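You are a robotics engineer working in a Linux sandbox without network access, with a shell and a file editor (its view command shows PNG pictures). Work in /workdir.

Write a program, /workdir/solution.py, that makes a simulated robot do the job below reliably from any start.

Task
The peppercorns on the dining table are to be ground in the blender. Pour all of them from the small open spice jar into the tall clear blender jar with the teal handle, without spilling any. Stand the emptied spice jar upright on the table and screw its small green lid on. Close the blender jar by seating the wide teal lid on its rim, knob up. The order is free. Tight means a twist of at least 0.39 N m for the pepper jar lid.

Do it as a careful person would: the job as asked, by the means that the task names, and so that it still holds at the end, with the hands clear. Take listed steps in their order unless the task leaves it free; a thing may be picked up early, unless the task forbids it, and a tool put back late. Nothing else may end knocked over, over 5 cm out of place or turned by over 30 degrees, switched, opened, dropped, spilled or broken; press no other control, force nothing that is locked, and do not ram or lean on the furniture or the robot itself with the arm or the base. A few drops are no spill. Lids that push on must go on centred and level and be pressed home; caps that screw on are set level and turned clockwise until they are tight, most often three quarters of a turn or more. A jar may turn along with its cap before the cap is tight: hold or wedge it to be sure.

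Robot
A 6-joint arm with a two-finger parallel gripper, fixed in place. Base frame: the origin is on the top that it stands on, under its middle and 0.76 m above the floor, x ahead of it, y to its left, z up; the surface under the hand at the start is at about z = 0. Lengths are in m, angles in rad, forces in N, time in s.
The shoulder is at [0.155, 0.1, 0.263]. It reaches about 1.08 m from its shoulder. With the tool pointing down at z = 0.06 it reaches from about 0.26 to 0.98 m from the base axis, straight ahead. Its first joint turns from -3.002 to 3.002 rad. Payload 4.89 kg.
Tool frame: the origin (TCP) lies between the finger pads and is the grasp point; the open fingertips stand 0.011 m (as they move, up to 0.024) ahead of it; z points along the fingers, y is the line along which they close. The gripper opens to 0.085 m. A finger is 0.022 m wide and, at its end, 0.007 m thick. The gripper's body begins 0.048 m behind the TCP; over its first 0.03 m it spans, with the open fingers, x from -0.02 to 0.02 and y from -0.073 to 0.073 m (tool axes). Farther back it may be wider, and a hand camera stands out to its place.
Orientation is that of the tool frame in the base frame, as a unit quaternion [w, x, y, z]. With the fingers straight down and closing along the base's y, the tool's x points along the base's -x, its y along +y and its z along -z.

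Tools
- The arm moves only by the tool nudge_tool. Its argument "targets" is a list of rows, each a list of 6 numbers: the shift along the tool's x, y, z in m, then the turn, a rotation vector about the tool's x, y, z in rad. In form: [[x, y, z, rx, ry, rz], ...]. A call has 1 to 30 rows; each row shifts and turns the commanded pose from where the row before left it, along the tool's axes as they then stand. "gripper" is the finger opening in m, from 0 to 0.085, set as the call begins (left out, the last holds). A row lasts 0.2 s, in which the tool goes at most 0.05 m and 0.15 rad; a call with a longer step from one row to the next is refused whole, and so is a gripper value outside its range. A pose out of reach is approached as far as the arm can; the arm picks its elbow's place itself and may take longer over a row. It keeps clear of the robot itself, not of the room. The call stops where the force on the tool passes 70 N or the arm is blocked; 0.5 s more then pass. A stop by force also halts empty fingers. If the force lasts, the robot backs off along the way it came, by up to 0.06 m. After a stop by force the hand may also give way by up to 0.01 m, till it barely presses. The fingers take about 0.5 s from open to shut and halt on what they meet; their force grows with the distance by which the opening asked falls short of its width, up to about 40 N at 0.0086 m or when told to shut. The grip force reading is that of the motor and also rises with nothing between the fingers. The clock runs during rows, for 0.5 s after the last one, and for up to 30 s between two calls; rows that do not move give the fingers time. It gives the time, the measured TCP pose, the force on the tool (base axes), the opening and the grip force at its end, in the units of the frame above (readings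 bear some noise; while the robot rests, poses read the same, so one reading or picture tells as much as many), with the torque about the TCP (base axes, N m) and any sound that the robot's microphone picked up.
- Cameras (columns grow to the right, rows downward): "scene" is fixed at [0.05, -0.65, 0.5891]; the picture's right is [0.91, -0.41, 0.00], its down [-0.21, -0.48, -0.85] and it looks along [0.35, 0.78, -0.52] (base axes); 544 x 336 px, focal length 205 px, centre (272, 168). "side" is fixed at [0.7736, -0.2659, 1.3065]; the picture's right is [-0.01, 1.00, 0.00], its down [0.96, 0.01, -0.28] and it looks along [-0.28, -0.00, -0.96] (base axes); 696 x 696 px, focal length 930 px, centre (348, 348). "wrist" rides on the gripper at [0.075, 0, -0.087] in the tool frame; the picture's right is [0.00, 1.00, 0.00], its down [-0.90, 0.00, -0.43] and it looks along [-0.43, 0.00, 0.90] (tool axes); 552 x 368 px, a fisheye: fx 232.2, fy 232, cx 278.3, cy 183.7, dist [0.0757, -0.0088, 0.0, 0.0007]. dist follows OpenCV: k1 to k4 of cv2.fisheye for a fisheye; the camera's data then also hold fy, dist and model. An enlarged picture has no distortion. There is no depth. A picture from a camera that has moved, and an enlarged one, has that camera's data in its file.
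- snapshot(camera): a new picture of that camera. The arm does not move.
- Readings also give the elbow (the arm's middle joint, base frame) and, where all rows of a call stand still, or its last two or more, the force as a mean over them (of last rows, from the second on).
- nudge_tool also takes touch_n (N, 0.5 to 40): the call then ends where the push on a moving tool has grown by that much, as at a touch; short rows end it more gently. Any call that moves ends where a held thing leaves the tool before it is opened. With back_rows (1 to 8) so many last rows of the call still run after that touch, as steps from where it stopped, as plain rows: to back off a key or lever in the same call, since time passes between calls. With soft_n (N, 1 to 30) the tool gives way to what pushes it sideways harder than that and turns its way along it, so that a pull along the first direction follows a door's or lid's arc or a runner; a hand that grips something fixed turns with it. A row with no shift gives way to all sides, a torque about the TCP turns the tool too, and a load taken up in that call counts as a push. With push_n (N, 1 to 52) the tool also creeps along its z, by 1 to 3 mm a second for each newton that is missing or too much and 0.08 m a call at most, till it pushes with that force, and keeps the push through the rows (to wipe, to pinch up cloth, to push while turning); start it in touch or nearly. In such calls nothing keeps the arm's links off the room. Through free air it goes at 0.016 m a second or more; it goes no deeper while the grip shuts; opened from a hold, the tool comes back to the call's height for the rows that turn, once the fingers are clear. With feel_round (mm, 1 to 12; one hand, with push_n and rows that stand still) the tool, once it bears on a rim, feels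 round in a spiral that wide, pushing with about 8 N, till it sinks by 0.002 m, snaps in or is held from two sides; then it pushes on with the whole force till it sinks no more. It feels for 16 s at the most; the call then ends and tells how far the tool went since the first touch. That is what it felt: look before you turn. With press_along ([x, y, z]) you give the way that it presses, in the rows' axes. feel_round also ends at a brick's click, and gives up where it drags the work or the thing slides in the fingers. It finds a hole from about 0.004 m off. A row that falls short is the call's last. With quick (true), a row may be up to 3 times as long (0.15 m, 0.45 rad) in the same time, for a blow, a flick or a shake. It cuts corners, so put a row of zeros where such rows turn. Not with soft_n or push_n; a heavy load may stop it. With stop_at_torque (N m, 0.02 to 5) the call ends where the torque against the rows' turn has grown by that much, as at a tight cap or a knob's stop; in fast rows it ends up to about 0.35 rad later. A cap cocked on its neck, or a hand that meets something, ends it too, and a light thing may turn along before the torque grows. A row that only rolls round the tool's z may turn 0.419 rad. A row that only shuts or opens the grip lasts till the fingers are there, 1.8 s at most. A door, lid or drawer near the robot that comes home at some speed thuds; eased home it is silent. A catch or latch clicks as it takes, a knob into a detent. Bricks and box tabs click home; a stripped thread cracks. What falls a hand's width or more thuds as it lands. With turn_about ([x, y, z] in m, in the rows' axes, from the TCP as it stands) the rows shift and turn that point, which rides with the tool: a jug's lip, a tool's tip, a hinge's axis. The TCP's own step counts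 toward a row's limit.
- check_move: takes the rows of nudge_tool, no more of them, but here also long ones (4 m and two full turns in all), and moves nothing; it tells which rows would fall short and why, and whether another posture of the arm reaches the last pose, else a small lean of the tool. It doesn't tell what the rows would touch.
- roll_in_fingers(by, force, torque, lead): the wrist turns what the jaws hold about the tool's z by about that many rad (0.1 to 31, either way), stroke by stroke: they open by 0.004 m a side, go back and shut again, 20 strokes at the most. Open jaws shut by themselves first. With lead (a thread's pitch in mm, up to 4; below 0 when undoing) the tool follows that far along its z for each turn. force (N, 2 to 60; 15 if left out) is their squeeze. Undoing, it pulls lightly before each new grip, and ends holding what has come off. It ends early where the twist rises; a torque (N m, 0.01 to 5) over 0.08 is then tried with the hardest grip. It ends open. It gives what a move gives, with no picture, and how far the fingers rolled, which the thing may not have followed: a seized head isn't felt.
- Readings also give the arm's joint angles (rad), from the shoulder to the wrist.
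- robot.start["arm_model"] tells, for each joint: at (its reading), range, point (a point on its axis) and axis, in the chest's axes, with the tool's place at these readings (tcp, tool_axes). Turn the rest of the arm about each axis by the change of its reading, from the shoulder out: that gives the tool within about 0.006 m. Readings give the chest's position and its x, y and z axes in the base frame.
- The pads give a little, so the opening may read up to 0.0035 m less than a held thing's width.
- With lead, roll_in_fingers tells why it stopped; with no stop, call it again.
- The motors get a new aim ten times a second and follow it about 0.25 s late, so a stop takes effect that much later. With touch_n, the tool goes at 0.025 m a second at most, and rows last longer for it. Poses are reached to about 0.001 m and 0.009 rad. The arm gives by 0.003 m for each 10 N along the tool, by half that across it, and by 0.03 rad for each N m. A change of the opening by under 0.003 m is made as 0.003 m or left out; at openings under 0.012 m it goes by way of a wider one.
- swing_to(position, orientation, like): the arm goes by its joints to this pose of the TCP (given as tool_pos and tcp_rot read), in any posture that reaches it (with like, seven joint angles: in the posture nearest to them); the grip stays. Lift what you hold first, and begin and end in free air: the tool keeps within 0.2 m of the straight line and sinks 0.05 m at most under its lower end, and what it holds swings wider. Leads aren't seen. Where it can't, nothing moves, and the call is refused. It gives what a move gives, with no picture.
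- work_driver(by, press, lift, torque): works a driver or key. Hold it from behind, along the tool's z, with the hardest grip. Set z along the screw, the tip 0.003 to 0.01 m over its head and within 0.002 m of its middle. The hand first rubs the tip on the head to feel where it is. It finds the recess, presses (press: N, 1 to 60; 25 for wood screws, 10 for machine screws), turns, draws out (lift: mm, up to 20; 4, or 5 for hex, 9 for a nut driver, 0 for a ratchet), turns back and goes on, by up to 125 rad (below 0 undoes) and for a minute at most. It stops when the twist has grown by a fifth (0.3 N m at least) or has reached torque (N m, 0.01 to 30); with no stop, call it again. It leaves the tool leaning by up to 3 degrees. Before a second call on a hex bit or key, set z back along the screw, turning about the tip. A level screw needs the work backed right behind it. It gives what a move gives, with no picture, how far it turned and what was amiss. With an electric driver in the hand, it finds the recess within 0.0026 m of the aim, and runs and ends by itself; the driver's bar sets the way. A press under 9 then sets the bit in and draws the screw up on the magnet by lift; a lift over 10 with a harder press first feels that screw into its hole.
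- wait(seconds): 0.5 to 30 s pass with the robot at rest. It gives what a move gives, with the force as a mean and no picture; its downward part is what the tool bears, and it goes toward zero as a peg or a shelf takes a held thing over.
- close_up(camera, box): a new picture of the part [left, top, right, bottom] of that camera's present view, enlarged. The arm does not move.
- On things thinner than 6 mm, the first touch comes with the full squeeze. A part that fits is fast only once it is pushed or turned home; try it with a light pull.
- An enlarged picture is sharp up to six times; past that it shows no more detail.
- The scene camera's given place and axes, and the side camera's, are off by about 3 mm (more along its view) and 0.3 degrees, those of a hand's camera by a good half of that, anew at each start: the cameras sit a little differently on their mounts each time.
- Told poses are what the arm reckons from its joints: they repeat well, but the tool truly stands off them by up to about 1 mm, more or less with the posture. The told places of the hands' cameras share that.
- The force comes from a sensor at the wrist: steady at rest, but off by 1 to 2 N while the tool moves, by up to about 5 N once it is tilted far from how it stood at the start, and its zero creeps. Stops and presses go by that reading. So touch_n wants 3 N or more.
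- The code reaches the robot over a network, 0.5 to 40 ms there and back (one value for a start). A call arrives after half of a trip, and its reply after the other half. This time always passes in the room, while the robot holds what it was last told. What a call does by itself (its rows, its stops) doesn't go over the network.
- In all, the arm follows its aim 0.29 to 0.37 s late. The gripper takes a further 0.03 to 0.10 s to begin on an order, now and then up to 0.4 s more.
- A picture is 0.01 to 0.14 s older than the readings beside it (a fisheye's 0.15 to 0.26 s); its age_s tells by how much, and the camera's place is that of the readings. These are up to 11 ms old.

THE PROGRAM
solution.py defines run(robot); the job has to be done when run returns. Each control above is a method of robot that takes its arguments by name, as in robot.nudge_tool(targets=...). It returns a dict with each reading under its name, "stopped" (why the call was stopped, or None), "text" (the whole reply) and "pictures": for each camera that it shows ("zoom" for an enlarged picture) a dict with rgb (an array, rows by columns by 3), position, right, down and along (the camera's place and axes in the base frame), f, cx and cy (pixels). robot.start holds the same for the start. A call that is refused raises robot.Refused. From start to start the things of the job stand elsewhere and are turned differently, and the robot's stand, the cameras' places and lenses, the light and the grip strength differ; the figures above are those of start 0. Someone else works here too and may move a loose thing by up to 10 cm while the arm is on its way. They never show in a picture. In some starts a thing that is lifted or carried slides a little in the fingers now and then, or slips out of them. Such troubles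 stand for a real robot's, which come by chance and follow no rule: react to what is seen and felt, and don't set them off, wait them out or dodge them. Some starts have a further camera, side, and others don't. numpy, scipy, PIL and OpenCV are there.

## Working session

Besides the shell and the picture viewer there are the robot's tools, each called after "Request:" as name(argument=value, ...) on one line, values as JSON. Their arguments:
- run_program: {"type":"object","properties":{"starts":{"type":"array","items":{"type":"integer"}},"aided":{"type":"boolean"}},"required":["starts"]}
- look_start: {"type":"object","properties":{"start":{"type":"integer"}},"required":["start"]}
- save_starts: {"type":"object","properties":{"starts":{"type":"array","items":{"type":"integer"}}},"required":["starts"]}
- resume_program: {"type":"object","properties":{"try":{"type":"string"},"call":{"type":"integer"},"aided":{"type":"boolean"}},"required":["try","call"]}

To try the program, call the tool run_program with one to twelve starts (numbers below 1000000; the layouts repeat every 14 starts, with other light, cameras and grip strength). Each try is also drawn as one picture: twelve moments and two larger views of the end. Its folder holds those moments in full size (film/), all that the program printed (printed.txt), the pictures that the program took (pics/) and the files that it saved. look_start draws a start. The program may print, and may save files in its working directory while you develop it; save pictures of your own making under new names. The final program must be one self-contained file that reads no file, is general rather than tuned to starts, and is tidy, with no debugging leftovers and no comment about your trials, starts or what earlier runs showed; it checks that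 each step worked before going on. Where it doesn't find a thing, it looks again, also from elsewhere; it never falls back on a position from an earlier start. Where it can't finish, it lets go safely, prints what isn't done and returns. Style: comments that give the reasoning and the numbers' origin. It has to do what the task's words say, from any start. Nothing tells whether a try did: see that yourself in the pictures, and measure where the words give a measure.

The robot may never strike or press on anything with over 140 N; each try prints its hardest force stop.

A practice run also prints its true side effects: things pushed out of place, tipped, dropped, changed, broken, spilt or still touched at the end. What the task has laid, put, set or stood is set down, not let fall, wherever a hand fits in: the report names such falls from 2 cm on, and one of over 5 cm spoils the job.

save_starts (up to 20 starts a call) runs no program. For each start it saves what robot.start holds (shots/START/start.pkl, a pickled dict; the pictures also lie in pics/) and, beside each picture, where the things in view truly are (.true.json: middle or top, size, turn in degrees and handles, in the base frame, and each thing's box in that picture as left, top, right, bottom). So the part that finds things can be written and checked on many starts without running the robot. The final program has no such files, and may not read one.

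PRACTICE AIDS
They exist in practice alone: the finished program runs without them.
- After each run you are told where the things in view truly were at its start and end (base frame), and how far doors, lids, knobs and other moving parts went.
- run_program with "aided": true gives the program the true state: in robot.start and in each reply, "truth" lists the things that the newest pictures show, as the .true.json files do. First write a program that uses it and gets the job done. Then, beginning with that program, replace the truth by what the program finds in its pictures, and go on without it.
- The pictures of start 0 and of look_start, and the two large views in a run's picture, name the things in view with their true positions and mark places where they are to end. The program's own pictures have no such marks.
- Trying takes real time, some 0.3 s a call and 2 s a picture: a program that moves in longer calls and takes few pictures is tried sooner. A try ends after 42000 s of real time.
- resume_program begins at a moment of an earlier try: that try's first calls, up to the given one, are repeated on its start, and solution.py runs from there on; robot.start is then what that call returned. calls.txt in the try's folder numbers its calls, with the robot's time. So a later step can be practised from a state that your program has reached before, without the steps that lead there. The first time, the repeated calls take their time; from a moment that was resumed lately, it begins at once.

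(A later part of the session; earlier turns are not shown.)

```bash
cd /workdir; sed -n 840,1260p solution.py
```

```text
        picture = self.arm.close_up("wrist", outline_points(shape, foot, R), 0.018)
        fit = picture and fit_outline(picture, shape, foot, R, tilts=[pose.R[:, 1]])
        if not fit or fit.share < FITS:
            raise Trouble(f"the {shape.name} does not sit in the fingers as it was taken")
        axis = fit.R[:, 2] @ pose.R
        foot = fit.point - self.table.height_error * UP
        self.held = Held(shape, (foot - pose.p) @ pose.R, np.arctan2(-axis[2], axis[0]))

    # ---- handling

    def grips(self, shape):
        return abs(self.arm.opening - GRASPS[shape].width) < 0.006  # the pads give by up to 3.5 mm

    def close_on(self, held):
        self.arm.grip(0.0)
        if not self.grips(held.shape):
            raise Trouble(f"the fingers closed to {self.arm.opening:.3f} m on the {held.shape.name}")
        self.held = held

    def grasp_pose(self, shape, azimuth, dip):
        return holding(ideal_hold(shape, dip), self.places[shape], azimuth)

    def grasp_option(self, shape, azimuth, dip, penalty=0.0, onward=()):
        grasp = self.grasp_pose(shape, azimuth, dip)
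        return Option(line(drawn_back(grasp, HOVER), grasp, *onward), (azimuth, dip), penalty)

    def close_in(self, shape, goal):
        """Moves the open fingers round a thing, with a look half way and at the pose that `goal()` gives.

        Returns whether the thing is between them; if it is not, they are drawn back. At the end they hide
        much of its outline, but a part that fits just where it was a moment ago is proof enough.
        """
        start = self.arm.pose
        for back, slack, share in ((0.045, ASTRAY, FITS), (0.0, 0.005, FITS / 2)):  # they clear it by 8 mm a side
            touched = self.arm.go(drawn_back(goal(), back), speed=0.025, touch_n=6)
            foot = self.table.measure(shape, self.places[shape], least_share=share)
            if touched or foot is None or apart(foot, self.places[shape]) > slack:
                self.arm.go(start, speed=0.08)
                return False
            self.places[shape] = foot
        return True

    def take(self, shape, options):
        """Grips a thing where it stands, by one of the grasp options. Returns the azimuth and the thing's place."""
        self.arm.grip(GRASPS[shape].opening)
        but = [shape, JAR] if self.table.is_on_vessel(shape) else [shape]
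        for _ in range(3):
            azimuth, dip = self.reach(shape, options, f"take the {shape.name}", but)
            if self.close_in(shape, lambda: self.grasp_pose(shape, azimuth, dip)):
                self.close_on(ideal_hold(shape, dip))
                return azimuth, self.places.pop(shape)
        raise NoRoom(f"the fingers do not get round the {shape.name}")

    def pick_up(self, shape, choices):
        """Takes a thing by one of the choices (azimuth, dip, penalty), and lifts it just clear."""
        self.take(shape, lambda: [self.grasp_option(shape, *choice) for choice in choices])

        # A thing that lies by the edge of the robot's plate is also drawn away from it.
        lifted = moved(self.arm.pose, 0.02 * UP)
        ends = [lifted] + [moved(lifted, far * heading(azimuth)) for far in (0.04, 0.08) for azimuth in AZIMUTHS[::2]]
        end = max(ends, key=lambda end: min(*self.gaps(line(moved(end, 0.01 * UP), moved(end, 0.1 * UP))), 0.015))
        self.arm.go(lifted, moved(end, 0.01 * UP), speed=0.08)
        self.inspect_load()

    def drag(self, lid, towards):
        """Draws a lid some 7 cm along the table, with the shut fingertips pressed on its leading side."""
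        def options():
            place = self.places[lid]
            for rank, spot in enumerate(self.table.free_spots(lid, place + 0.07 * unit(towards - place))):
                shift = spot - place
                touch = place + (lid.radius - 0.025) * unit(shift) + CAP.height * UP  # both discs are this high
                for dip, azimuth in itertools.product(LID_DIPS, AZIMUTHS):
                    if heading(azimuth) @ shift < 0:  # leaning away from the knob
                        R = pointing(azimuth, dip)
                        down = Pose(touch - R @ [-0.011 * np.cos(dip), 0, fingertips(0)], R)
                        yield Option(line(moved(down, 0.04 * UP), down, moved(down, shift)), shift, rank)

        self.arm.grip(0.0)
        shift = self.reach(lid, options, f"draw the {lid.name} into the open", but=[lid])
        if not self.arm.lower(0.06):
            raise Trouble(f"the fingertips do not meet the {lid.name}")
        self.arm.lift(-0.002)  # 8 N by the arm's give; the pads hold better than the table
        self.arm.go(moved(self.arm.pose, shift), speed=0.04)
        self.arm.lift(0.04)

    def let_go(self, foot):
        """Leaves the held thing with its foot there, and draws the fingers back the way they came."""
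        shape, self.held = self.held.shape, None
        self.places[shape] = foot
        self.arm.grip(GRASPS[shape].opening)
        self.arm.go(drawn_back(self.arm.pose, HOVER), speed=0.1)

    def set_down(self, near):
        """Stands the held thing on bare table, as close to `near` as there is room."""
        shape = self.held.shape

        def options():
            for (rank, spot), azimuth in itertools.product(enumerate(self.table.free_spots(shape, near)), AZIMUTHS):
                down = holding(self.held, spot, azimuth)
                yield Option(line(moved(down, 0.04 * UP), down, drawn_back(down, HOVER)), (spot, azimuth), 0.7 * rank)

        spot, azimuth = self.reach(shape, options, f"set down the {shape.name}", opening=GRASPS[shape].opening)
        with contextlib.suppress(Trouble):  # however it sits in the fingers, the touch will tell when it is down
            self.inspect_load()
        self.arm.go(holding(self.held, spot + 0.02 * UP, azimuth), speed=0.08)
        if not self.arm.lower(0.04):
            raise Trouble(f"the {shape.name} does not meet the table")
        self.let_go(spot)


# ---------------------------------------------------------------- the job

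# The jar is taken from the side, which leaves its mouth free; a 30 degree dip keeps the wrist above
# the crockery. Rolled by 2.95 rad while the dip is taken out, its mouth points 148 degrees from up.
JAR_DIP, FULL_ROLL = np.radians(30), 2.95
POUR_HEIGHT = 0.3  # of the TCP: the lip stays 6 to 8 cm over the rim, and the camera clears it when it swings under
DRY = 13  # of the pour's 45 poses, this one tilts the jar by 45 degrees: a last look, before anything runs out

# As far apart as the hand and its camera clear the table: the lid then leans 23 degrees past
# upright, and its weight, which lies near its closed face, goes over at about 19.
FLIP_DIPS = np.radians([27, 140])
OVER_RIM = 0.02  # a lid is carried over its vessel this high, in case it has slid down in the fingers

STROKE = 3.0  # rad: half of the last joint's range, so that half of all azimuths can serve
PALM = 0.047  # this far behind the TCP, the green lid comes to bear between the open hand's knuckles
PUSH = 59  # N: enough to hold the jar against the twist, and short of the arm's stop at 70 N
TWIST = 0.46  # N m: the 0.39 that is asked for, and a margin for the sensor's noise


class Job:
    def __init__(self, robot):
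        self.hand = Hand(robot)
        self.arm, self.table, self.places = self.hand.arm, self.hand.table, self.hand.places
        self.things = [LID, CAP, JAR, BLENDER]  # the plainest first: a place that is taken is no candidate
        self.home = None  # where the spice jar was first seen
        self.poured = False

    @property
    def in_the_open(self):
        """A place for a lid: beyond the spice jar, where the arm has room on all sides."""
        return 1.3 * self.home

    def set_down(self):
        self.hand.set_down(self.home if self.hand.held.shape == JAR else self.in_the_open)

    # ---- the peppercorns

    def pouring(self, azimuth, side):
        """The path that tips the jar over with the lowest point of its lip above the blender's middle."""
        held = self.hand.held
        axis = axis_in_tool(held.dip)
        rolls = np.linspace(0.01, FULL_ROLL, 45)
        dips = held.dip * np.maximum(1 - rolls / 2.6, 0)  # level a little before the camera comes underneath
        R = np.array([pointing(azimuth, dip) @ turn([0, 0, side * roll]) for dip, roll in zip(dips, rolls)])
        axes = R @ axis
        tipping = unit(axes * [1, 1, 0])
        lip = R @ (held.foot + JAR.height * axis) + NECK_RADIUS * axes[:, 2:] * tipping
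        # The stream arcs on by about 35 mm before it lands, so the lip stays half of that short.
        p = self.places[BLENDER] - 0.017 * tipping - lip
        p[:, 2] = POUR_HEIGHT
        return Pose(p, R)

    def pour(self):
        def options():
            return [Option(self.pouring(azimuth, side), (azimuth, side), 0) for azimuth in AZIMUTHS for side in (1, -1)]

        choice = self.hand.reach(BLENDER, options, "pour")
        self.hand.inspect_load()
        path = self.pouring(*choice)
        self.arm.go(pose_at(path, 0), speed=0.08)
        self.arm.follow(pose_at(path, np.s_[:DRY + 1]))
        if self.table.is_seen_elsewhere(BLENDER):
            self.arm.follow(pose_at(path, np.s_[DRY::-1]))
            raise Trouble("the blender jar is no longer under the spice jar")
        self.arm.follow(pose_at(path, np.s_[DRY:]), spin=0.35)  # slowly, for a thin stream
        self.arm.wait(1.5)
        self.poured = True
        self.arm.follow(pose_at(path, np.s_[::-1]))

    def jar_is_empty(self):
        return not shows_peppercorns(self.hand.look_at(JAR, 0.075), self.places[JAR])

    def empty_jar(self):
        if self.poured and self.jar_is_empty():
            return
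        if self.home is None:
            self.home = self.places[JAR]
        self.hand.pick_up(JAR, [(azimuth, JAR_DIP, 0) for azimuth in AZIMUTHS])
        self.pour()
        self.set_down()
        if not self.jar_is_empty():
            raise Trouble("peppercorns are left in the spice jar")

    # ---- either lid

    def pick_up_lid(self, lid, dips, ways):
        """Takes a lid in a hold that one of the ways onto its vessel suits, best from above and without a turn."""
        choices = []
        for rank, dip in enumerate(dips):
            held = ideal_hold(lid, dip)
            suited = {way.choice for way in ways(held)
                      if self.hand.gaps(way.path, [lid, JAR], GRASPS[lid].width, held).min() > 2 * ENOUGH}
            if suited:
                choices += [(azimuth, dip, 0.8 * rank + (azimuth not in suited)) for azimuth in AZIMUTHS]
        if not choices:
            raise Trouble(f"the {lid.name} has no way onto the {SEATS[lid].vessel.name}")
        self.hand.pick_up(lid, choices)

    @contextlib.contextmanager
    def making_room(self, lid):
        """If the lid lies where it cannot be taken as needed, moves it into the open for the next attempt."""
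        try:
            yield
        except NoRoom:
            if not self.table.is_on_vessel(lid):
                self.hand.drag(lid, self.in_the_open)
            raise

    def seat(self, ways):
        """Lowers the held lid onto its vessel until it sinks past the rim. Returns the place of its foot.

        Lid and vessel are both measured by the wrist camera, so most of the error of its mount drops
        out. For what is left, a lid that lands on the rim is tried a little aside.
        """
        hand, arm, lid = self.hand, self.arm, self.hand.held.shape
        vessel, depth, play = SEATS[lid]
        for _ in range(3):
            azimuth = hand.start_on(ways(hand.held), f"put on the {lid.name}", but=[JAR])
            if self.table.is_seen_elsewhere(vessel):
                continue
            rim = at_height(self.places[vessel], vessel.height)
            for aside in (np.zeros(3), *circle(play, 0, 4)):
                hand.inspect_load()
                arm.go(holding(hand.held, rim + aside + OVER_RIM * UP, azimuth), speed=0.15)
                touched = arm.lower(OVER_RIM + 2 * depth)
                foot = arm.pose.p + arm.pose.R @ hand.held.foot
                if touched and abs(rim[2] - foot[2] - depth) < depth / 2:
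                    return foot
                arm.lift(rim[2] + OVER_RIM - foot[2])
                if not touched:
                    break
        raise Trouble(f"the {lid.name} does not go onto the {vessel.name}")

    # ---- the green lid

    def turn_cap_over(self):
        """Swings the lid about the line of the fingers till it leans on its open rim, and lets it tip flat."""
        hand, arm = self.hand, self.arm
        middle = ideal_hold(CAP, FLIP_DIPS[0]).foot + CAP.height / 2 * axis_in_tool(FLIP_DIPS[0])

        def swing(spot, azimuth):
            axes = [pointing(azimuth, dip) for dip in FLIP_DIPS]
            return [Pose(at_height(spot, CAP.radius + 0.005) - R @ middle, R) for R in axes]

        def options():
            return [hand.grasp_option(CAP, azimuth, FLIP_DIPS[0], onward=swing(self.places[CAP], azimuth))
                    for azimuth in AZIMUTHS]

        azimuth, spot = hand.take(CAP, options)
        arm.go(*swing(spot, azimuth), speed=0.05)
        arm.lower(0.008)
        hand.let_go(at_height(spot + CAP.radius * heading(azimuth), 0))

    def cap_is_upside_down(self):
        return shows_underside(self.hand.look_at(CAP, 0), self.places[CAP])

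    def cap_ways(self, held):
        """Ways onto the jar and through the first stroke. They begin with the camera right over the jar."""
        rim = at_height(self.places[JAR], JAR.height)
        return [Option(line(holding(held, rim + OVER_RIM * UP - 0.07 * heading(azimuth), azimuth),
                            *[holding(held, rim, azimuth - angle) for angle in (0, STROKE / 2, STROKE)]), azimuth, 0)
                for azimuth in AZIMUTHS]

    def note_jar_closed(self):
        self.things = [LID, CLOSED_JAR, BLENDER]
        self.places[CLOSED_JAR] = self.places.pop(JAR)
        self.places.pop(CAP, None)
        self.hand.held = None

    def put_cap_on(self):
        """Seats the lid and starts it on its thread; a push of 18 N keeps the light jar from turning along."""
        hand, arm = self.hand, self.arm
        with self.making_room(CAP):
            if self.cap_is_upside_down():
                if self.table.is_on_vessel(CAP):
                    self.pick_up_lid(CAP, [DOWN], self.cap_ways)
                    raise Trouble("the green lid lay upside down on the jar")
                self.turn_cap_over()
                if self.cap_is_upside_down():
                    raise Trouble("the green lid is still upside down")
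            if self.table.is_on_vessel(CAP) and self.places[CAP][2] < JAR.height - 0.7 * SEATS[CAP].depth:
                return self.note_jar_closed()  # it has dropped onto the neck by itself
            self.pick_up_lid(CAP, [DOWN], self.cap_ways)
        self.seat(self.cap_ways)
        _, foot, dip = hand.held
        self.note_jar_closed()
        arm.nudge(np.zeros((4, 6)), push_n=18)
        clockwise = [0, 0, 0, *(-STROKE / 30 * axis_in_tool(dip))]  # at 0.18 N m the jar would slip on the table
        arm.nudge([clockwise] * 30, push_n=18, stop_at_torque=0.15, turn_about=foot.tolist())
        arm.grip(0.085)
        arm.lift(0.06)

    def unwedge(self):
        """A lid that was pressed between the knuckles spreads them by 1 mm or more, and would come up with them.

        With the hand just clear of its push, shutting them a little drives the lid out.
        """
        for _ in range(4):
            with contextlib.suppress(Trouble):  # the robot may take the lid's coming free for a slip
                self.arm.nudge(np.zeros((5, 6)), push_n=2)
                self.arm.lift(0.005)
            self.arm.grip(0.074)
            self.arm.grip(0.085)
            if self.arm.opening < 0.0857:  # free fingers read within 0.3 mm of what was asked
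                return
        raise Trouble("the green lid sticks between the knuckles")

    def tighten(self):
        """Turns the lid with the palm of the open hand pressed on it, until the twist is reached.

        The one hand has to hold the jar as well, and does so by pressing it on the table, whose friction
        holds about 0.01 N m for each N. The fingers would fold or slide under that push; the knuckles do not.
        """
        hand, arm = self.hand, self.arm

        def over(azimuth, height):
            return Pose(at_height(self.places[CLOSED_JAR], CLOSED_JAR.height - PALM + height), pointing(azimuth))

        def options():
            return [Option(line(over(azimuth, 0.11), *[over(azimuth - stroke * part, 0) for part in (0, 0.5, 1)]),
                           (azimuth, stroke), STROKE - stroke) for azimuth in AZIMUTHS for stroke in (STROKE, 2, 1)]

        arm.grip(0.085)
        for _ in range(6):
            azimuth, stroke = hand.reach(CLOSED_JAR, options, "tighten the green lid", but=[CLOSED_JAR])
            if not hand.close_in(CLOSED_JAR, lambda: over(azimuth, 0.04)):
                continue
            tight = False
            if arm.lower(0.05) and arm.pose.p[2] < over(azimuth, 0.007).p[2]:  # a loose lid stands up to 3 mm higher
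                unloaded = arm.twist
                arm.press(PUSH)
                wanting = TWIST - (arm.twist - unloaded)  # the push alone already reads as some twist
                tight = arm.nudge([[0, 0, 0, 0, 0, 0.1]] * round(stroke / 0.1), stop_at_torque=wanting)
                self.unwedge()
            arm.lift(over(azimuth, 0.11).p[2] - arm.pose.p[2])
            if tight:
                return
        raise Trouble("the green lid does not come tight")

    def close_jar(self):
        if CAP in self.things:
            self.put_cap_on()
        self.tighten()
        if not self.table.confirm(CLOSED_JAR, self.places[CLOSED_JAR]):
            raise Trouble("the closed spice jar is not standing where it was")

    # ---- the teal lid

    def lid_ways(self, held):
        """Ways onto the blender. They go straight there: on a long way the knob could slide out of the fingers."""
        foot = at_height(self.places[BLENDER], BLENDER.height + OVER_RIM)
        return [Option(line(holding(held, foot, azimuth)), azimuth, 0) for azimuth in AZIMUTHS]

    def close_blender(self):
        hand, arm = self.hand, self.arm
        if not self.table.is_on_vessel(LID):
            # Now, since the lid will hide it; obliquely, since from straight above the glass mirrors its own foot.
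            hand.look_at(BLENDER, -0.08)
        with self.making_room(LID):
            self.pick_up_lid(LID, LID_DIPS, self.lid_ways)
        foot = self.seat(self.lid_ways)
        arm.lift(-0.004)  # presses it home with 15 N
        hand.let_go(foot)
        foot = self.table.measure(LID, foot)
        if foot is None or abs(foot[2] - (BLENDER.height - SEATS[LID].depth)) > SEATS[LID].depth / 2:
            raise Trouble("the teal lid does not lie in the rim")

    # ---- mishaps

    def free_hand(self):
        """Sets down what the hand still holds, opens it and takes it to a lookout."""
        hand, arm = self.hand, self.arm
        if hand.held and arm.opening < GRASPS[hand.held.shape].width - 0.01:
            hand.held = None
        if hand.held:
            arm.lift(0.02)
            self.set_down()
        arm.grip(0.085)
        arm.lift(0.03)
        next(hand.lookouts(), None)

    def do(self, what, step, needed):
        """Runs a step until it works, with a free hand and a new survey after each mishap."""
        mishaps = Trouble, self.arm.robot.Refused
        for attempt in range(8):  # one thing may slip several times, and be moved as well
            try:
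                if attempt:
                    self.free_hand()
                if attempt or any(shape in needed and shape not in self.places for shape in self.things):
                    self.hand.survey(self.things, needed)
                return step()
            except mishaps as mishap:
                print(f"Mishap: {mishap}.")
        print(f"Not done: {what}.")
        with contextlib.suppress(*mishaps):
            self.free_hand()


def run(robot):
    job = Job(robot)
    job.do("emptying the spice jar into the blender", job.empty_jar, [JAR, BLENDER])
    if not job.poured:
        print("Not done: closing the two jars, which has to wait for the pouring.")
        return
    job.do("screwing the spice jar shut", job.close_jar, [CAP, JAR, CLOSED_JAR])
    job.do("closing the blender jar", job.close_blender, [LID, BLENDER])
    with contextlib.suppress(Trouble, robot.Refused):
        job.free_hand()
```

Request:
run_program(starts=[74,75,76,77,78,79,80,81,82,83,84,85])

```text
start 74: the program ran to its end; ended at 180 s after 152 calls; force stops 0; side effects: none; picture: runs/032_start74/film.png
truly, at the start (base frame, m): pepper jar middle [0.426, -0.371, 0.049], turned -174.0 degrees; blender jar middle [0.418, -0.007, 0.095], turned -141.0 degrees; dining table top [0.339, -0.297, 0.0], turned 135.0 degrees; blender lid middle [0.219, -0.229, 0.022], turned 49.0 degrees; blender jar rim top [0.438, 0.009, 0.19], turned -141.0 degrees
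truly, at the end (base frame, m): pepper jar middle [0.435, -0.373, 0.049], turned 141.0 degrees; blender jar middle [0.418, -0.007, 0.095], turned -141.0 degrees; dining table top [0.339, -0.297, 0.0], turned 135.0 degrees; blender lid middle [0.438, 0.009, 0.204], turned 107.0 degrees; blender jar rim top [0.438, 0.009, 0.19], turned -141.0 degrees; pepper jar lid middle [0.435, -0.373, 0.094], turned -167.0 degrees

start 75: the program ran to its end; ended at 180 s after 160 calls; force stops 0; side effects: none; picture: runs/032_start75/film.png
truly, at the start (base frame, m): pepper jar middle [0.453, -0.375, 0.049], turned 88.0 degrees; blender jar middle [0.409, -0.004, 0.095], turned 160.0 degrees; dining table top [0.304, -0.332, 0.0], turned 135.0 degrees; blender lid middle [0.222, -0.274, 0.022], turned 137.0 degrees; blender jar rim top [0.433, -0.013, 0.19], turned 160.0 degrees
truly, at the end (base frame, m): pepper jar middle [0.465, -0.387, 0.049], turned 49.0 degrees; blender jar middle [0.409, -0.004, 0.095], turned 160.0 degrees; dining table top [0.304, -0.332, 0.0], turned 135.0 degrees; blender lid middle [0.435, -0.01, 0.204], turned -163.0 degrees; blender jar rim top [0.433, -0.013, 0.19], turned 160.0 degrees; pepper jar lid middle [0.465, -0.387, 0.094], turned -160.0 degrees

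start 76: the program ran to its end; ended at 170 s after 144 calls; force stops 0; side effects: none; picture: runs/032_start76/film.png
truly, at the start (base frame, m): pepper jar middle [0.298, -0.411, 0.049], turned 54.0 degrees; blender jar middle [0.334, -0.152, 0.095], turned 24.0 degrees; dining table top [0.304, -0.332, 0.0], turned 135.0 degrees; blender lid middle [0.143, -0.3, 0.022], turned -140.0 degrees; blender jar rim top [0.31, -0.162, 0.19], turned 24.0 degrees
truly, at the end (base frame, m): pepper jar middle [0.306, -0.409, 0.049], turned 39.0 degrees; blender jar middle [0.334, -0.152, 0.095], turned 24.0 degrees; dining table top [0.304, -0.332, 0.0], turned 135.0 degrees; blender lid middle [0.312, -0.166, 0.204], turned -93.0 degrees; blender jar rim top [0.31, -0.162, 0.19], turned 24.0 degrees; pepper jar lid middle [0.306, -0.409, 0.094], turned -149.0 degrees

start 77: the program ran to its end; ended at 196 s after 158 calls; force stops 0; side effects: none; picture: runs/032_start77/film.png
truly, at the start (base frame, m): pepper jar middle [0.462, -0.397, 0.049], turned -10.0 degrees; blender jar middle [0.395, -0.047, 0.095], turned -26.0 degrees; dining table top [0.304, -0.332, 0.0], turned 135.0 degrees; blender lid middle [0.281, -0.349, 0.022], turned 150.0 degrees; blender jar rim top [0.372, -0.035, 0.19], turned -26.0 degrees
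truly, at the end (base frame, m): pepper jar middle [0.463, -0.406, 0.049], turned -165.0 degrees; blender jar middle [0.395, -0.047, 0.095], turned -26.0 degrees; dining table top [0.304, -0.332, 0.0], turned 135.0 degrees; blender lid middle [0.372, -0.035, 0.204], turned -165.0 degrees; blender jar rim top [0.372, -0.035, 0.19], turned -26.0 degrees; pepper jar lid middle [0.463, -0.406, 0.094], turned -120.0 degrees

start 78: the program ran to its end; ended at 168 s after 142 calls; force stops 0; side effects: none; picture: runs/032_start78/film.png
truly, at the start (base frame, m): pepper jar middle [0.398, -0.435, 0.049], turned 148.0 degrees; blender jar middle [0.366, -0.173, 0.095], turned -23.0 degrees; dining table top [0.339, -0.297, 0.0], turned 135.0 degrees; blender lid middle [0.221, -0.317, 0.022], turned -72.0 degrees; blender jar rim top [0.343, -0.163, 0.19], turned -23.0 degrees
truly, at the end (base frame, m): pepper jar middle [0.4, -0.435, 0.049], turned 143.0 degrees; blender jar middle [0.366, -0.173, 0.095], turned -22.0 degrees; dining table top [0.339, -0.297, 0.0], turned 135.0 degrees; blender lid middle [0.343, -0.164, 0.204], turned -43.0 degrees; blender jar rim top [0.343, -0.163, 0.19], turned -22.0 degrees; pepper jar lid middle [0.4, -0.435, 0.094], turned -130.0 degrees

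start 79: the program ran to its end; ended at 203 s after 181 calls; force stops 0; side effects: none; picture: runs/032_start79/film.png
truly, at the start (base frame, m): pepper jar middle [0.41, -0.371, 0.049], turned -12.0 degrees; blender jar middle [0.503, -0.1, 0.095], turned 33.0 degrees; dining table top [0.304, -0.332, 0.0], turned 135.0 degrees; blender lid middle [0.23, -0.301, 0.022], turned 142.0 degrees; blender jar rim top [0.482, -0.114, 0.19], turned 33.0 degrees
truly, at the end (base frame, m): pepper jar middle [0.414, -0.391, 0.049], turned -66.0 degrees; blender jar middle [0.503, -0.1, 0.095], turned 33.0 degrees; dining table top [0.304, -0.332, 0.0], turned 135.0 degrees; blender lid middle [0.481, -0.115, 0.204], turned -177.0 degrees; blender jar rim top [0.482, -0.114, 0.19], turned 33.0 degrees; pepper jar lid middle [0.414, -0.391, 0.094], turned -173.0 degrees
Mishap: the teal lid is not in the fingers.

start 80: the program ran to its end; ended at 173 s after 140 calls; force stops 0; side effects: none; picture: runs/032_start80/film.png
truly, at the start (base frame, m): pepper jar middle [0.395, -0.37, 0.049], turned 76.0 degrees; blender jar middle [0.308, -0.077, 0.095], turned -69.0 degrees; dining table top [0.304, -0.332, 0.0], turned 135.0 degrees; blender lid middle [0.146, -0.298, 0.022], turned 148.0 degrees; blender jar rim top [0.299, -0.053, 0.19], turned -69.0 degrees
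truly, at the end (base frame, m): pepper jar middle [0.398, -0.372, 0.049], turned 43.0 degrees; blender jar middle [0.308, -0.077, 0.095], turned -69.0 degrees; dining table top [0.304, -0.332, 0.0], turned 135.0 degrees; blender lid middle [0.302, -0.056, 0.204], turned -151.0 degrees; blender jar rim top [0.299, -0.053, 0.19], turned -69.0 degrees; pepper jar lid middle [0.398, -0.372, 0.094], turned -139.0 degrees

start 81: the program ran to its end; ended at 174 s after 141 calls; force stops 0; side effects: none; picture: runs/032_start81/film.png
truly, at the start (base frame, m): pepper jar middle [0.472, -0.339, 0.049], turned 104.0 degrees; blender jar middle [0.446, -0.034, 0.095], turned -156.0 degrees; dining table top [0.339, -0.297, 0.0], turned 135.0 degrees; blender lid middle [0.216, -0.281, 0.022], turned -9.0 degrees; blender jar rim top [0.469, -0.023, 0.19], turned -156.0 degrees
truly, at the end (base frame, m): pepper jar middle [0.476, -0.341, 0.049], turned 85.0 degrees; blender jar middle [0.446, -0.034, 0.095], turned -156.0 degrees; dining table top [0.339, -0.297, 0.0], turned 135.0 degrees; blender lid middle [0.469, -0.023, 0.204], turned 51.0 degrees; blender jar rim top [0.469, -0.023, 0.19], turned -156.0 degrees; pepper jar lid middle [0.476, -0.341, 0.094], turned -141.0 degrees

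start 82: the program ran to its end; ended at 180 s after 169 calls; force stops 0; side effects: none; picture: runs/032_start82/film.png
truly, at the start (base frame, m): pepper jar middle [0.373, -0.346, 0.049], turned -45.0 degrees; blender jar middle [0.256, -0.104, 0.095], turned -49.0 degrees; dining table top [0.304, -0.332, 0.0], turned 135.0 degrees; blender lid middle [0.173, -0.258, 0.022], turned 51.0 degrees; blender jar rim top [0.239, -0.085, 0.19], turned -49.0 degrees
truly, at the end (base frame, m): pepper jar middle [0.376, -0.352, 0.049], turned -40.0 degrees; blender jar middle [0.256, -0.104, 0.095], turned -49.0 degrees; dining table top [0.304, -0.332, 0.0], turned 135.0 degrees; blender lid middle [0.24, -0.084, 0.204], turned 92.0 degrees; blender jar rim top [0.239, -0.085, 0.19], turned -49.0 degrees; pepper jar lid middle [0.376, -0.352, 0.094], turned -135.0 degrees

start 83: the program ran to its end; ended at 236 s after 209 calls; force stops 0; side effects: none; picture: runs/032_start83/film.png
truly, at the start (base frame, m): pepper jar middle [0.356, -0.374, 0.049], turned -57.0 degrees; blender jar middle [0.333, -0.049, 0.095], turned 164.0 degrees; dining table top [0.304, -0.332, 0.0], turned 135.0 degrees; blender lid middle [0.17, -0.288, 0.022], turned 65.0 degrees; blender jar rim top [0.357, -0.056, 0.19], turned 164.0 degrees
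truly, at the end (base frame, m): pepper jar middle [0.367, -0.386, 0.049], turned -100.0 degrees; blender jar middle [0.333, -0.049, 0.095], turned 164.0 degrees; dining table top [0.304, -0.332, 0.0], turned 135.0 degrees; blender lid middle [0.357, -0.058, 0.204], turned 111.0 degrees; blender jar rim top [0.357, -0.056, 0.19], turned 164.0 degrees; pepper jar lid middle [0.367, -0.386, 0.094], turned -168.0 degrees
Mishap: the spice jar does not sit in the fingers as it was taken.
Mishap: the arm stopped: stopped in row 4: the held thing left the tool; the commanded pose is now the measured one.

start 84: the program ran to its end; ended at 203 s after 151 calls; force stops 0; side effects: none; picture: runs/032_start84/film.png
truly, at the start (base frame, m): pepper jar middle [0.396, -0.359, 0.049], turned -67.0 degrees; blender jar middle [0.328, -0.024, 0.095], turned 8.0 degrees; dining table top [0.304, -0.332, 0.0], turned 135.0 degrees; blender lid middle [0.09, -0.288, 0.022], turned -129.0 degrees; blender jar rim top [0.303, -0.028, 0.19], turned 8.0 degrees
truly, at the end (base frame, m): pepper jar middle [0.389, -0.362, 0.049], turned -106.0 degrees; blender jar middle [0.328, -0.024, 0.095], turned 8.0 degrees; dining table top [0.304, -0.332, 0.0], turned 135.0 degrees; blender lid middle [0.299, -0.03, 0.204], turned -56.0 degrees; blender jar rim top [0.303, -0.028, 0.19], turned 8.0 degrees; pepper jar lid middle [0.389, -0.362, 0.094], turned -139.0 degrees

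start 85: the program ran to its end; ended at 214 s after 202 calls; force stops 0; side effects: none; picture: runs/032_start85/film.png
truly, at the start (base frame, m): pepper jar middle [0.409, -0.437, 0.049], turned 135.0 degrees; blender jar middle [0.408, -0.051, 0.095], turned -7.0 degrees; dining table top [0.304, -0.332, 0.0], turned 135.0 degrees; blender lid middle [0.279, -0.357, 0.022], turned -175.0 degrees; blender jar rim top [0.383, -0.047, 0.19], turned -7.0 degrees
truly, at the end (base frame, m): pepper jar middle [0.409, -0.437, 0.049], turned 134.0 degrees; blender jar middle [0.408, -0.051, 0.095], turned -7.0 degrees; dining table top [0.304, -0.332, 0.0], turned 135.0 degrees; blender lid middle [0.385, -0.047, 0.204], turned -144.0 degrees; blender jar rim top [0.383, -0.047, 0.19], turned -7.0 degrees; pepper jar lid middle [0.409, -0.437, 0.094], turned -138.0 degrees
Mishap: the arm stopped: stopped in row 4: the held thing left the tool; the commanded pose is now the measured one.
```

```bash
cd /workdir; diff <(cat src/*.py) solution.py && echo "solution = src"; cp solution.py dev/final_032.py; ls runs/032_start83 runs/032_start83/film; for s in 79 83 85; do echo == $s; cat runs/032_start$s/printed.txt; done; cat dev/chk.py | head -40; cat dev/mont.py
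```

```text
solution = src
runs/032_start83:
calls.txt
film
film.png
pics
printed.txt
solution.py

runs/032_start83/film:
00_0s.png
01_13s.png
02_31s.png
03_43s.png
04_64s.png
05_84s.png
06_102s.png
07_127s.png
08_153s.png
09_181s.png
10_206s.png
11_236s.png
== 79
Mishap: the teal lid is not in the fingers.
== 83
Mishap: the spice jar does not sit in the fingers as it was taken.
Mishap: the arm stopped: stopped in row 4: the held thing left the tool; the commanded pose is now the measured one.
== 85
Mishap: the arm stopped: stopped in row 4: the held thing left the tool; the commanded pose is now the measured one.
import sys,re,numpy as np
# per run: taps and strokes, gaps, troubles
for d in sys.argv[1:]:
    L=open(d+'/log.txt').read().split('\n')
    taps=[re.search(r"p \[.*?, .*?, (.*?)\]",l).group(1)[:5] for l in L if "'touch_n': 4" in l]
    strokes=[(re.search(r"stopped in row (\d+)",l) or [0,'-'])[1] for l in L if re.search(r"stop_at_torque': (np.float64\()?0\.[2-6]",l)]
    gaps=[(re.search(r'chose (\w+ ?\w* ?\w* ?\w*)',l).group(1).replace('the ',''),min(map(float,re.search(r'gap \[(.*)\]',l).group(1).split()))) for l in L if 'NOTE chose' in l and 'gap [' in l]
    tr=[l[13:70] for l in L if 'TROUBLE' in l]
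    unw=sum("'gripper': 0.074" in l for l in L)
    print(d[5:], 'taps',' '.join(taps),'| strokes',strokes,'unwedge',unw,'| tight gaps',[(a,round(b*1000)) for a,b in gaps if b<0.012], '| reach' if any('out of reach' in l for l in L) else '', '| thud' if any('thud' in l for l in L) else '', L[-2][5:])
    for t in tr[:6]: print('      ',t)
import sys,cv2,numpy as np
# mont.py out cols height files...
out=sys.argv[1]; cols=int(sys.argv[2]); H=int(sys.argv[3]); ims=[]
for f in sys.argv[4:]:
    im=cv2.imread(f)
    if im is None: print('missing',f); continue
    im=cv2.resize(im,(int(im.shape[1]*H/im.shape[0]),H),interpolation=cv2.INTER_AREA if H<im.shape[0] else cv2.INTER_CUBIC)
    lab='/'.join(f.split('/')[-2:])[-34:]
    cv2.putText(im,lab,(3,14),0,0.45,(0,0,0),3); cv2.putText(im,lab,(3,14),0,0.45,(0,255,255),1)
    ims.append(im)
rows=[np.hstack(ims[i:i+cols]) for i in range(0,len(ims),cols)]
W=max(r.shape[1] for r in rows)
cv2.imwrite(out,np.vstack([np.pad(r,((0,0),(0,W-r.shape[1]),(0,0))) for r in rows]),[1,88])
```

View /workdir/runs/032_start83/film.png

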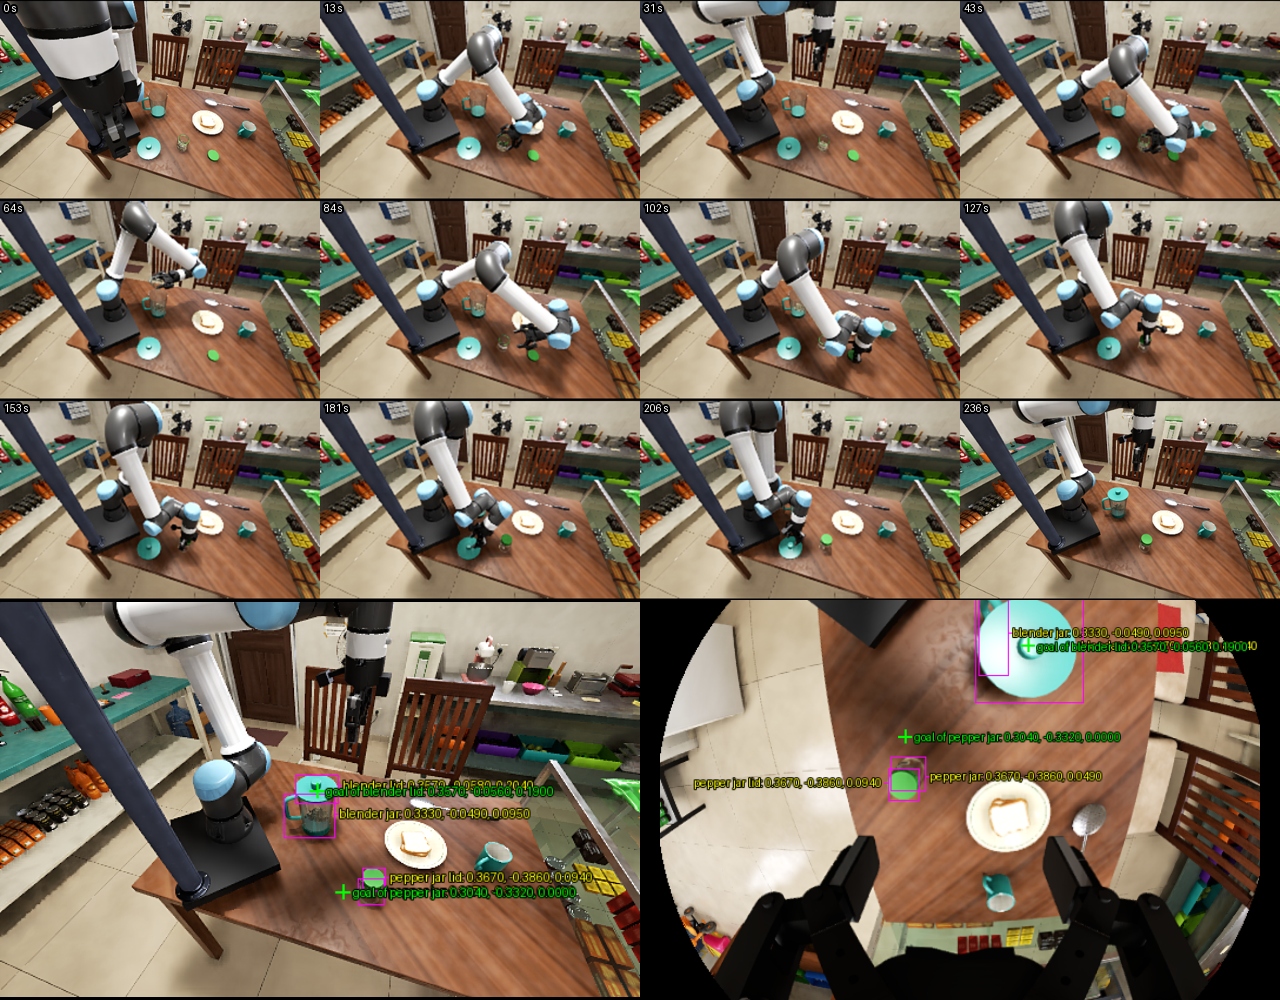

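```bash
cd /workdir; grep -n "stop_at_torque" runs/032_start83/calls.txt | cut -c1-60,400-900 | head; echo; sed -n 1,5p runs/032_start83/calls.txt | cut -c1-300; python - <<'E'
import cv2,numpy as np
ims=[]
for s in range(74,86):
    im=cv2.imread(f'/workdir/runs/032_start{s}/film.png')[600:,640:]
    cv2.putText(im,str(s),(5,25),0,0.9,(0,255,255),2); ims.append(im)
for k in (0,1):
    cv2.imwrite(f'/tmp/end{k}.png',np.vstack([np.hstack(ims[6*k+2*i:6*k+2*i+2]) for i in range(3)]))
E
```

```text
1 0.0 s snapshot
2 0.1 s snapshot
3 0.1 s snapshot
4 0.3 s close_up
5 0.6 s close_up
```

View /tmp/end0.png

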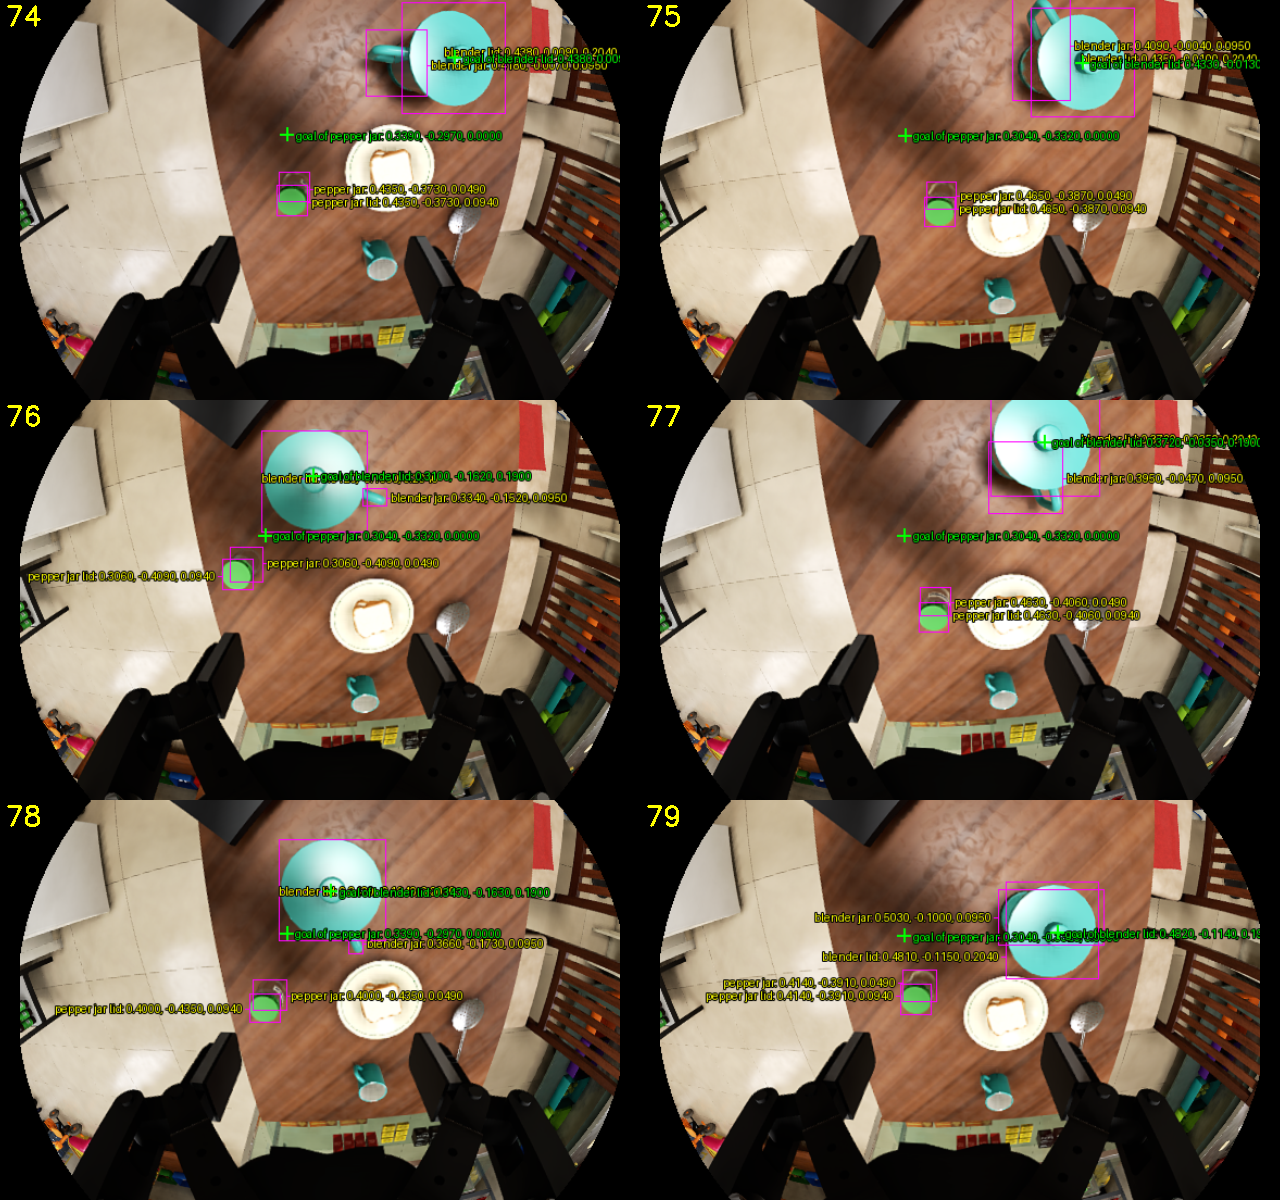

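View /tmp/end1.png

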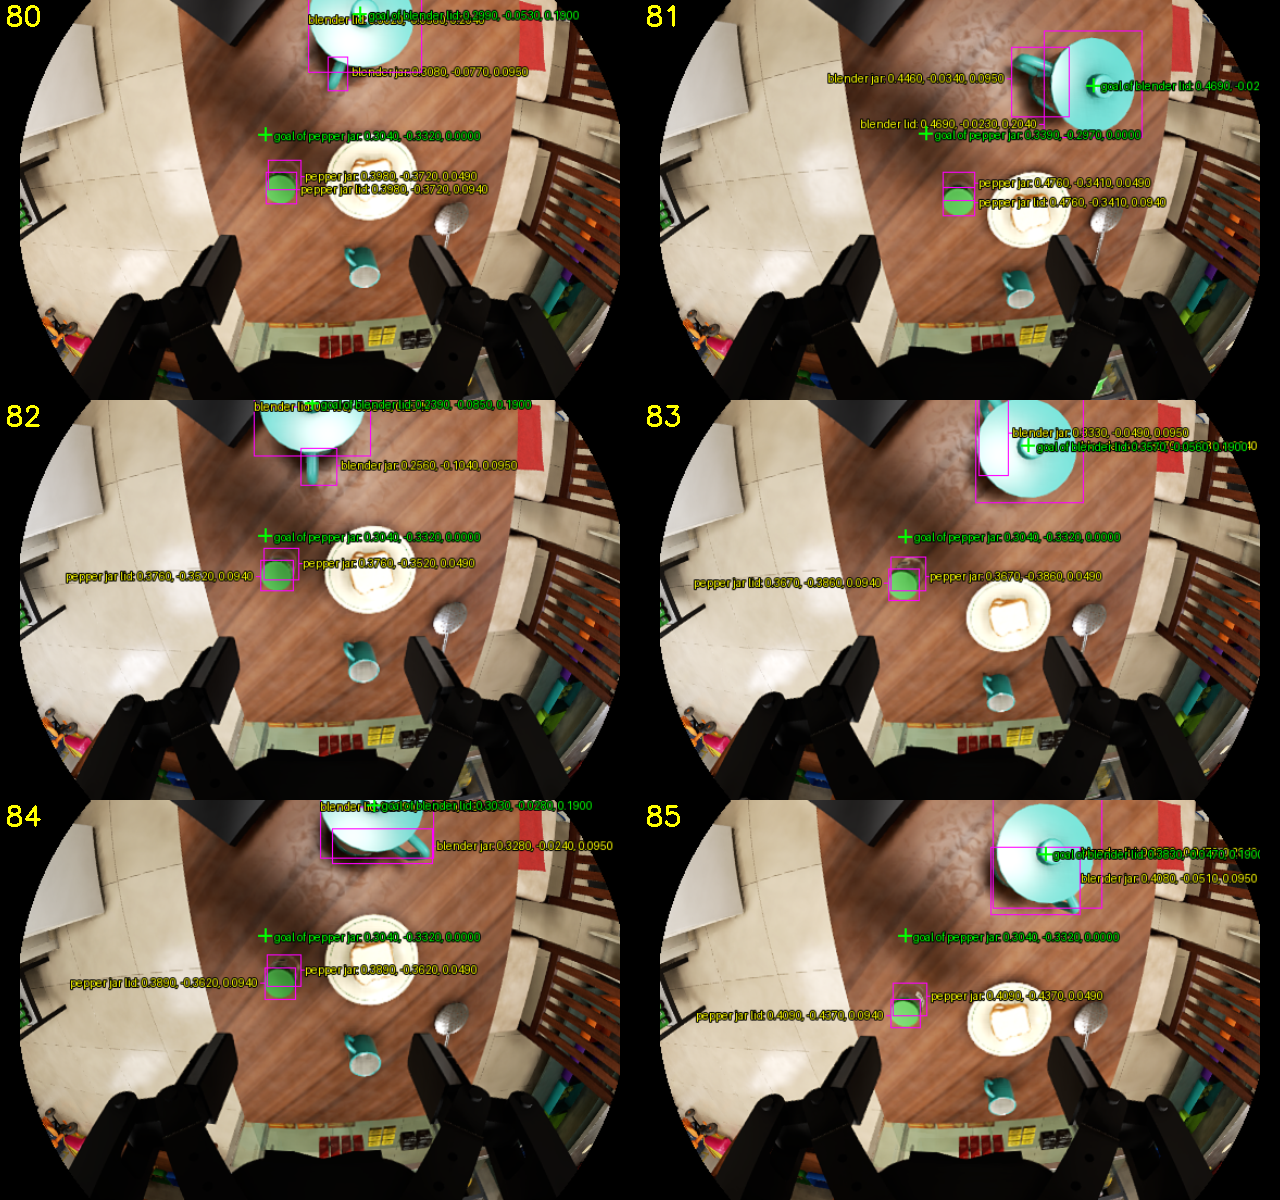

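View /workdir/runs/032_start85/film.png

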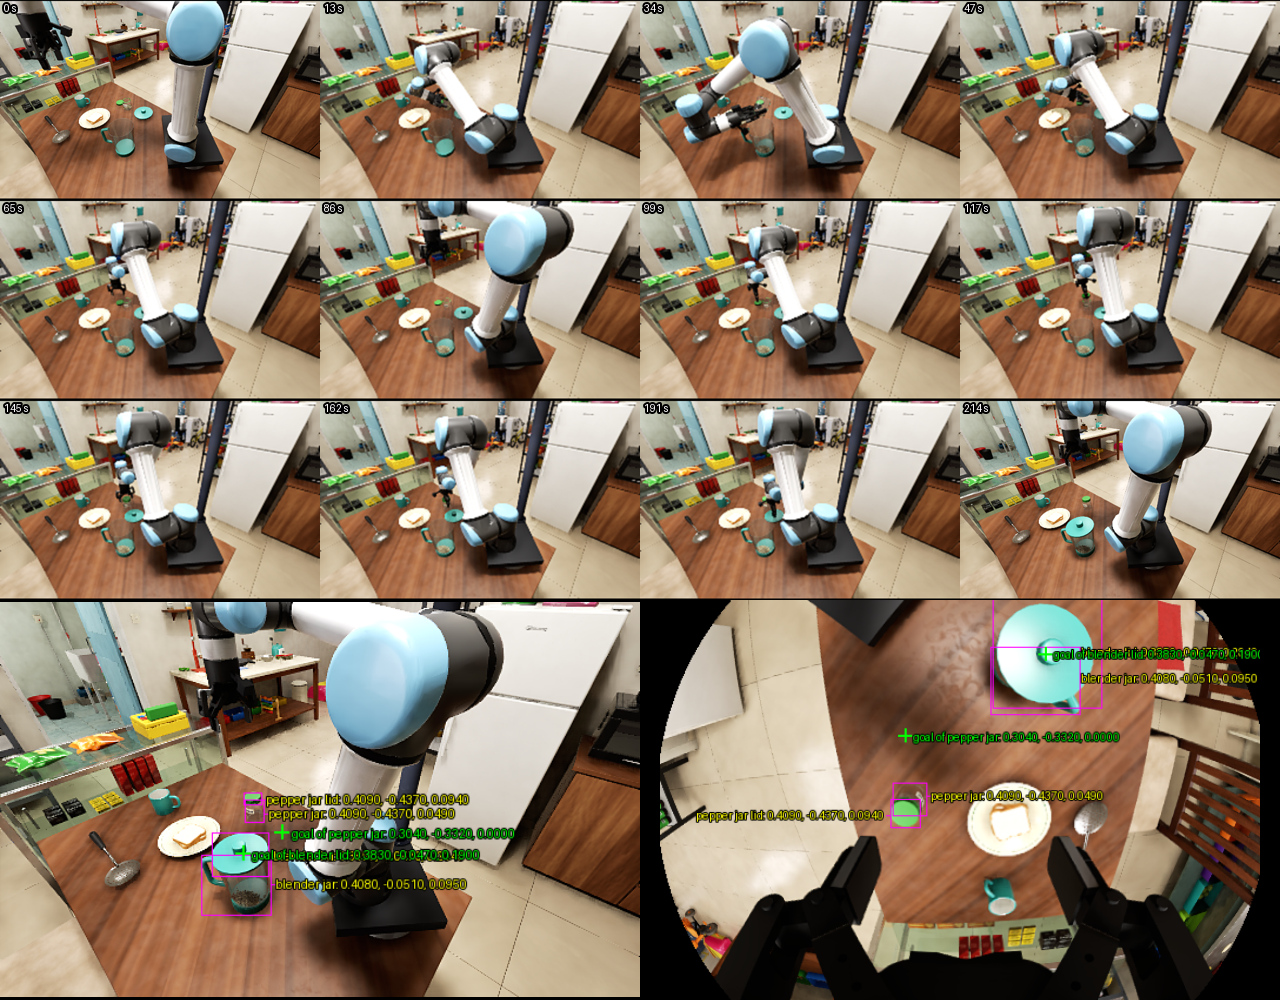

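```bash
cd /workdir; for s in 79 83 85; do echo == $s; grep -n -i "left the tool\|stopped" runs/032_start$s/calls.txt | cut -c1-160 | head -12; done; cmp solution.py runs/032_start85/solution.py && echo "tested file = solution.py"; grep -n -i "open(\|truth\|pickle\|debug\|imwrite\|trial" solution.py; awk 'length>120' solution.py | wc -l; python -m pyflakes solution.py 2>&1 | head
```

```text
== 79
== 83
== 85
tested file = solution.py
978:    def in_the_open(self):
0
python3.13: No module named pyflakes
```

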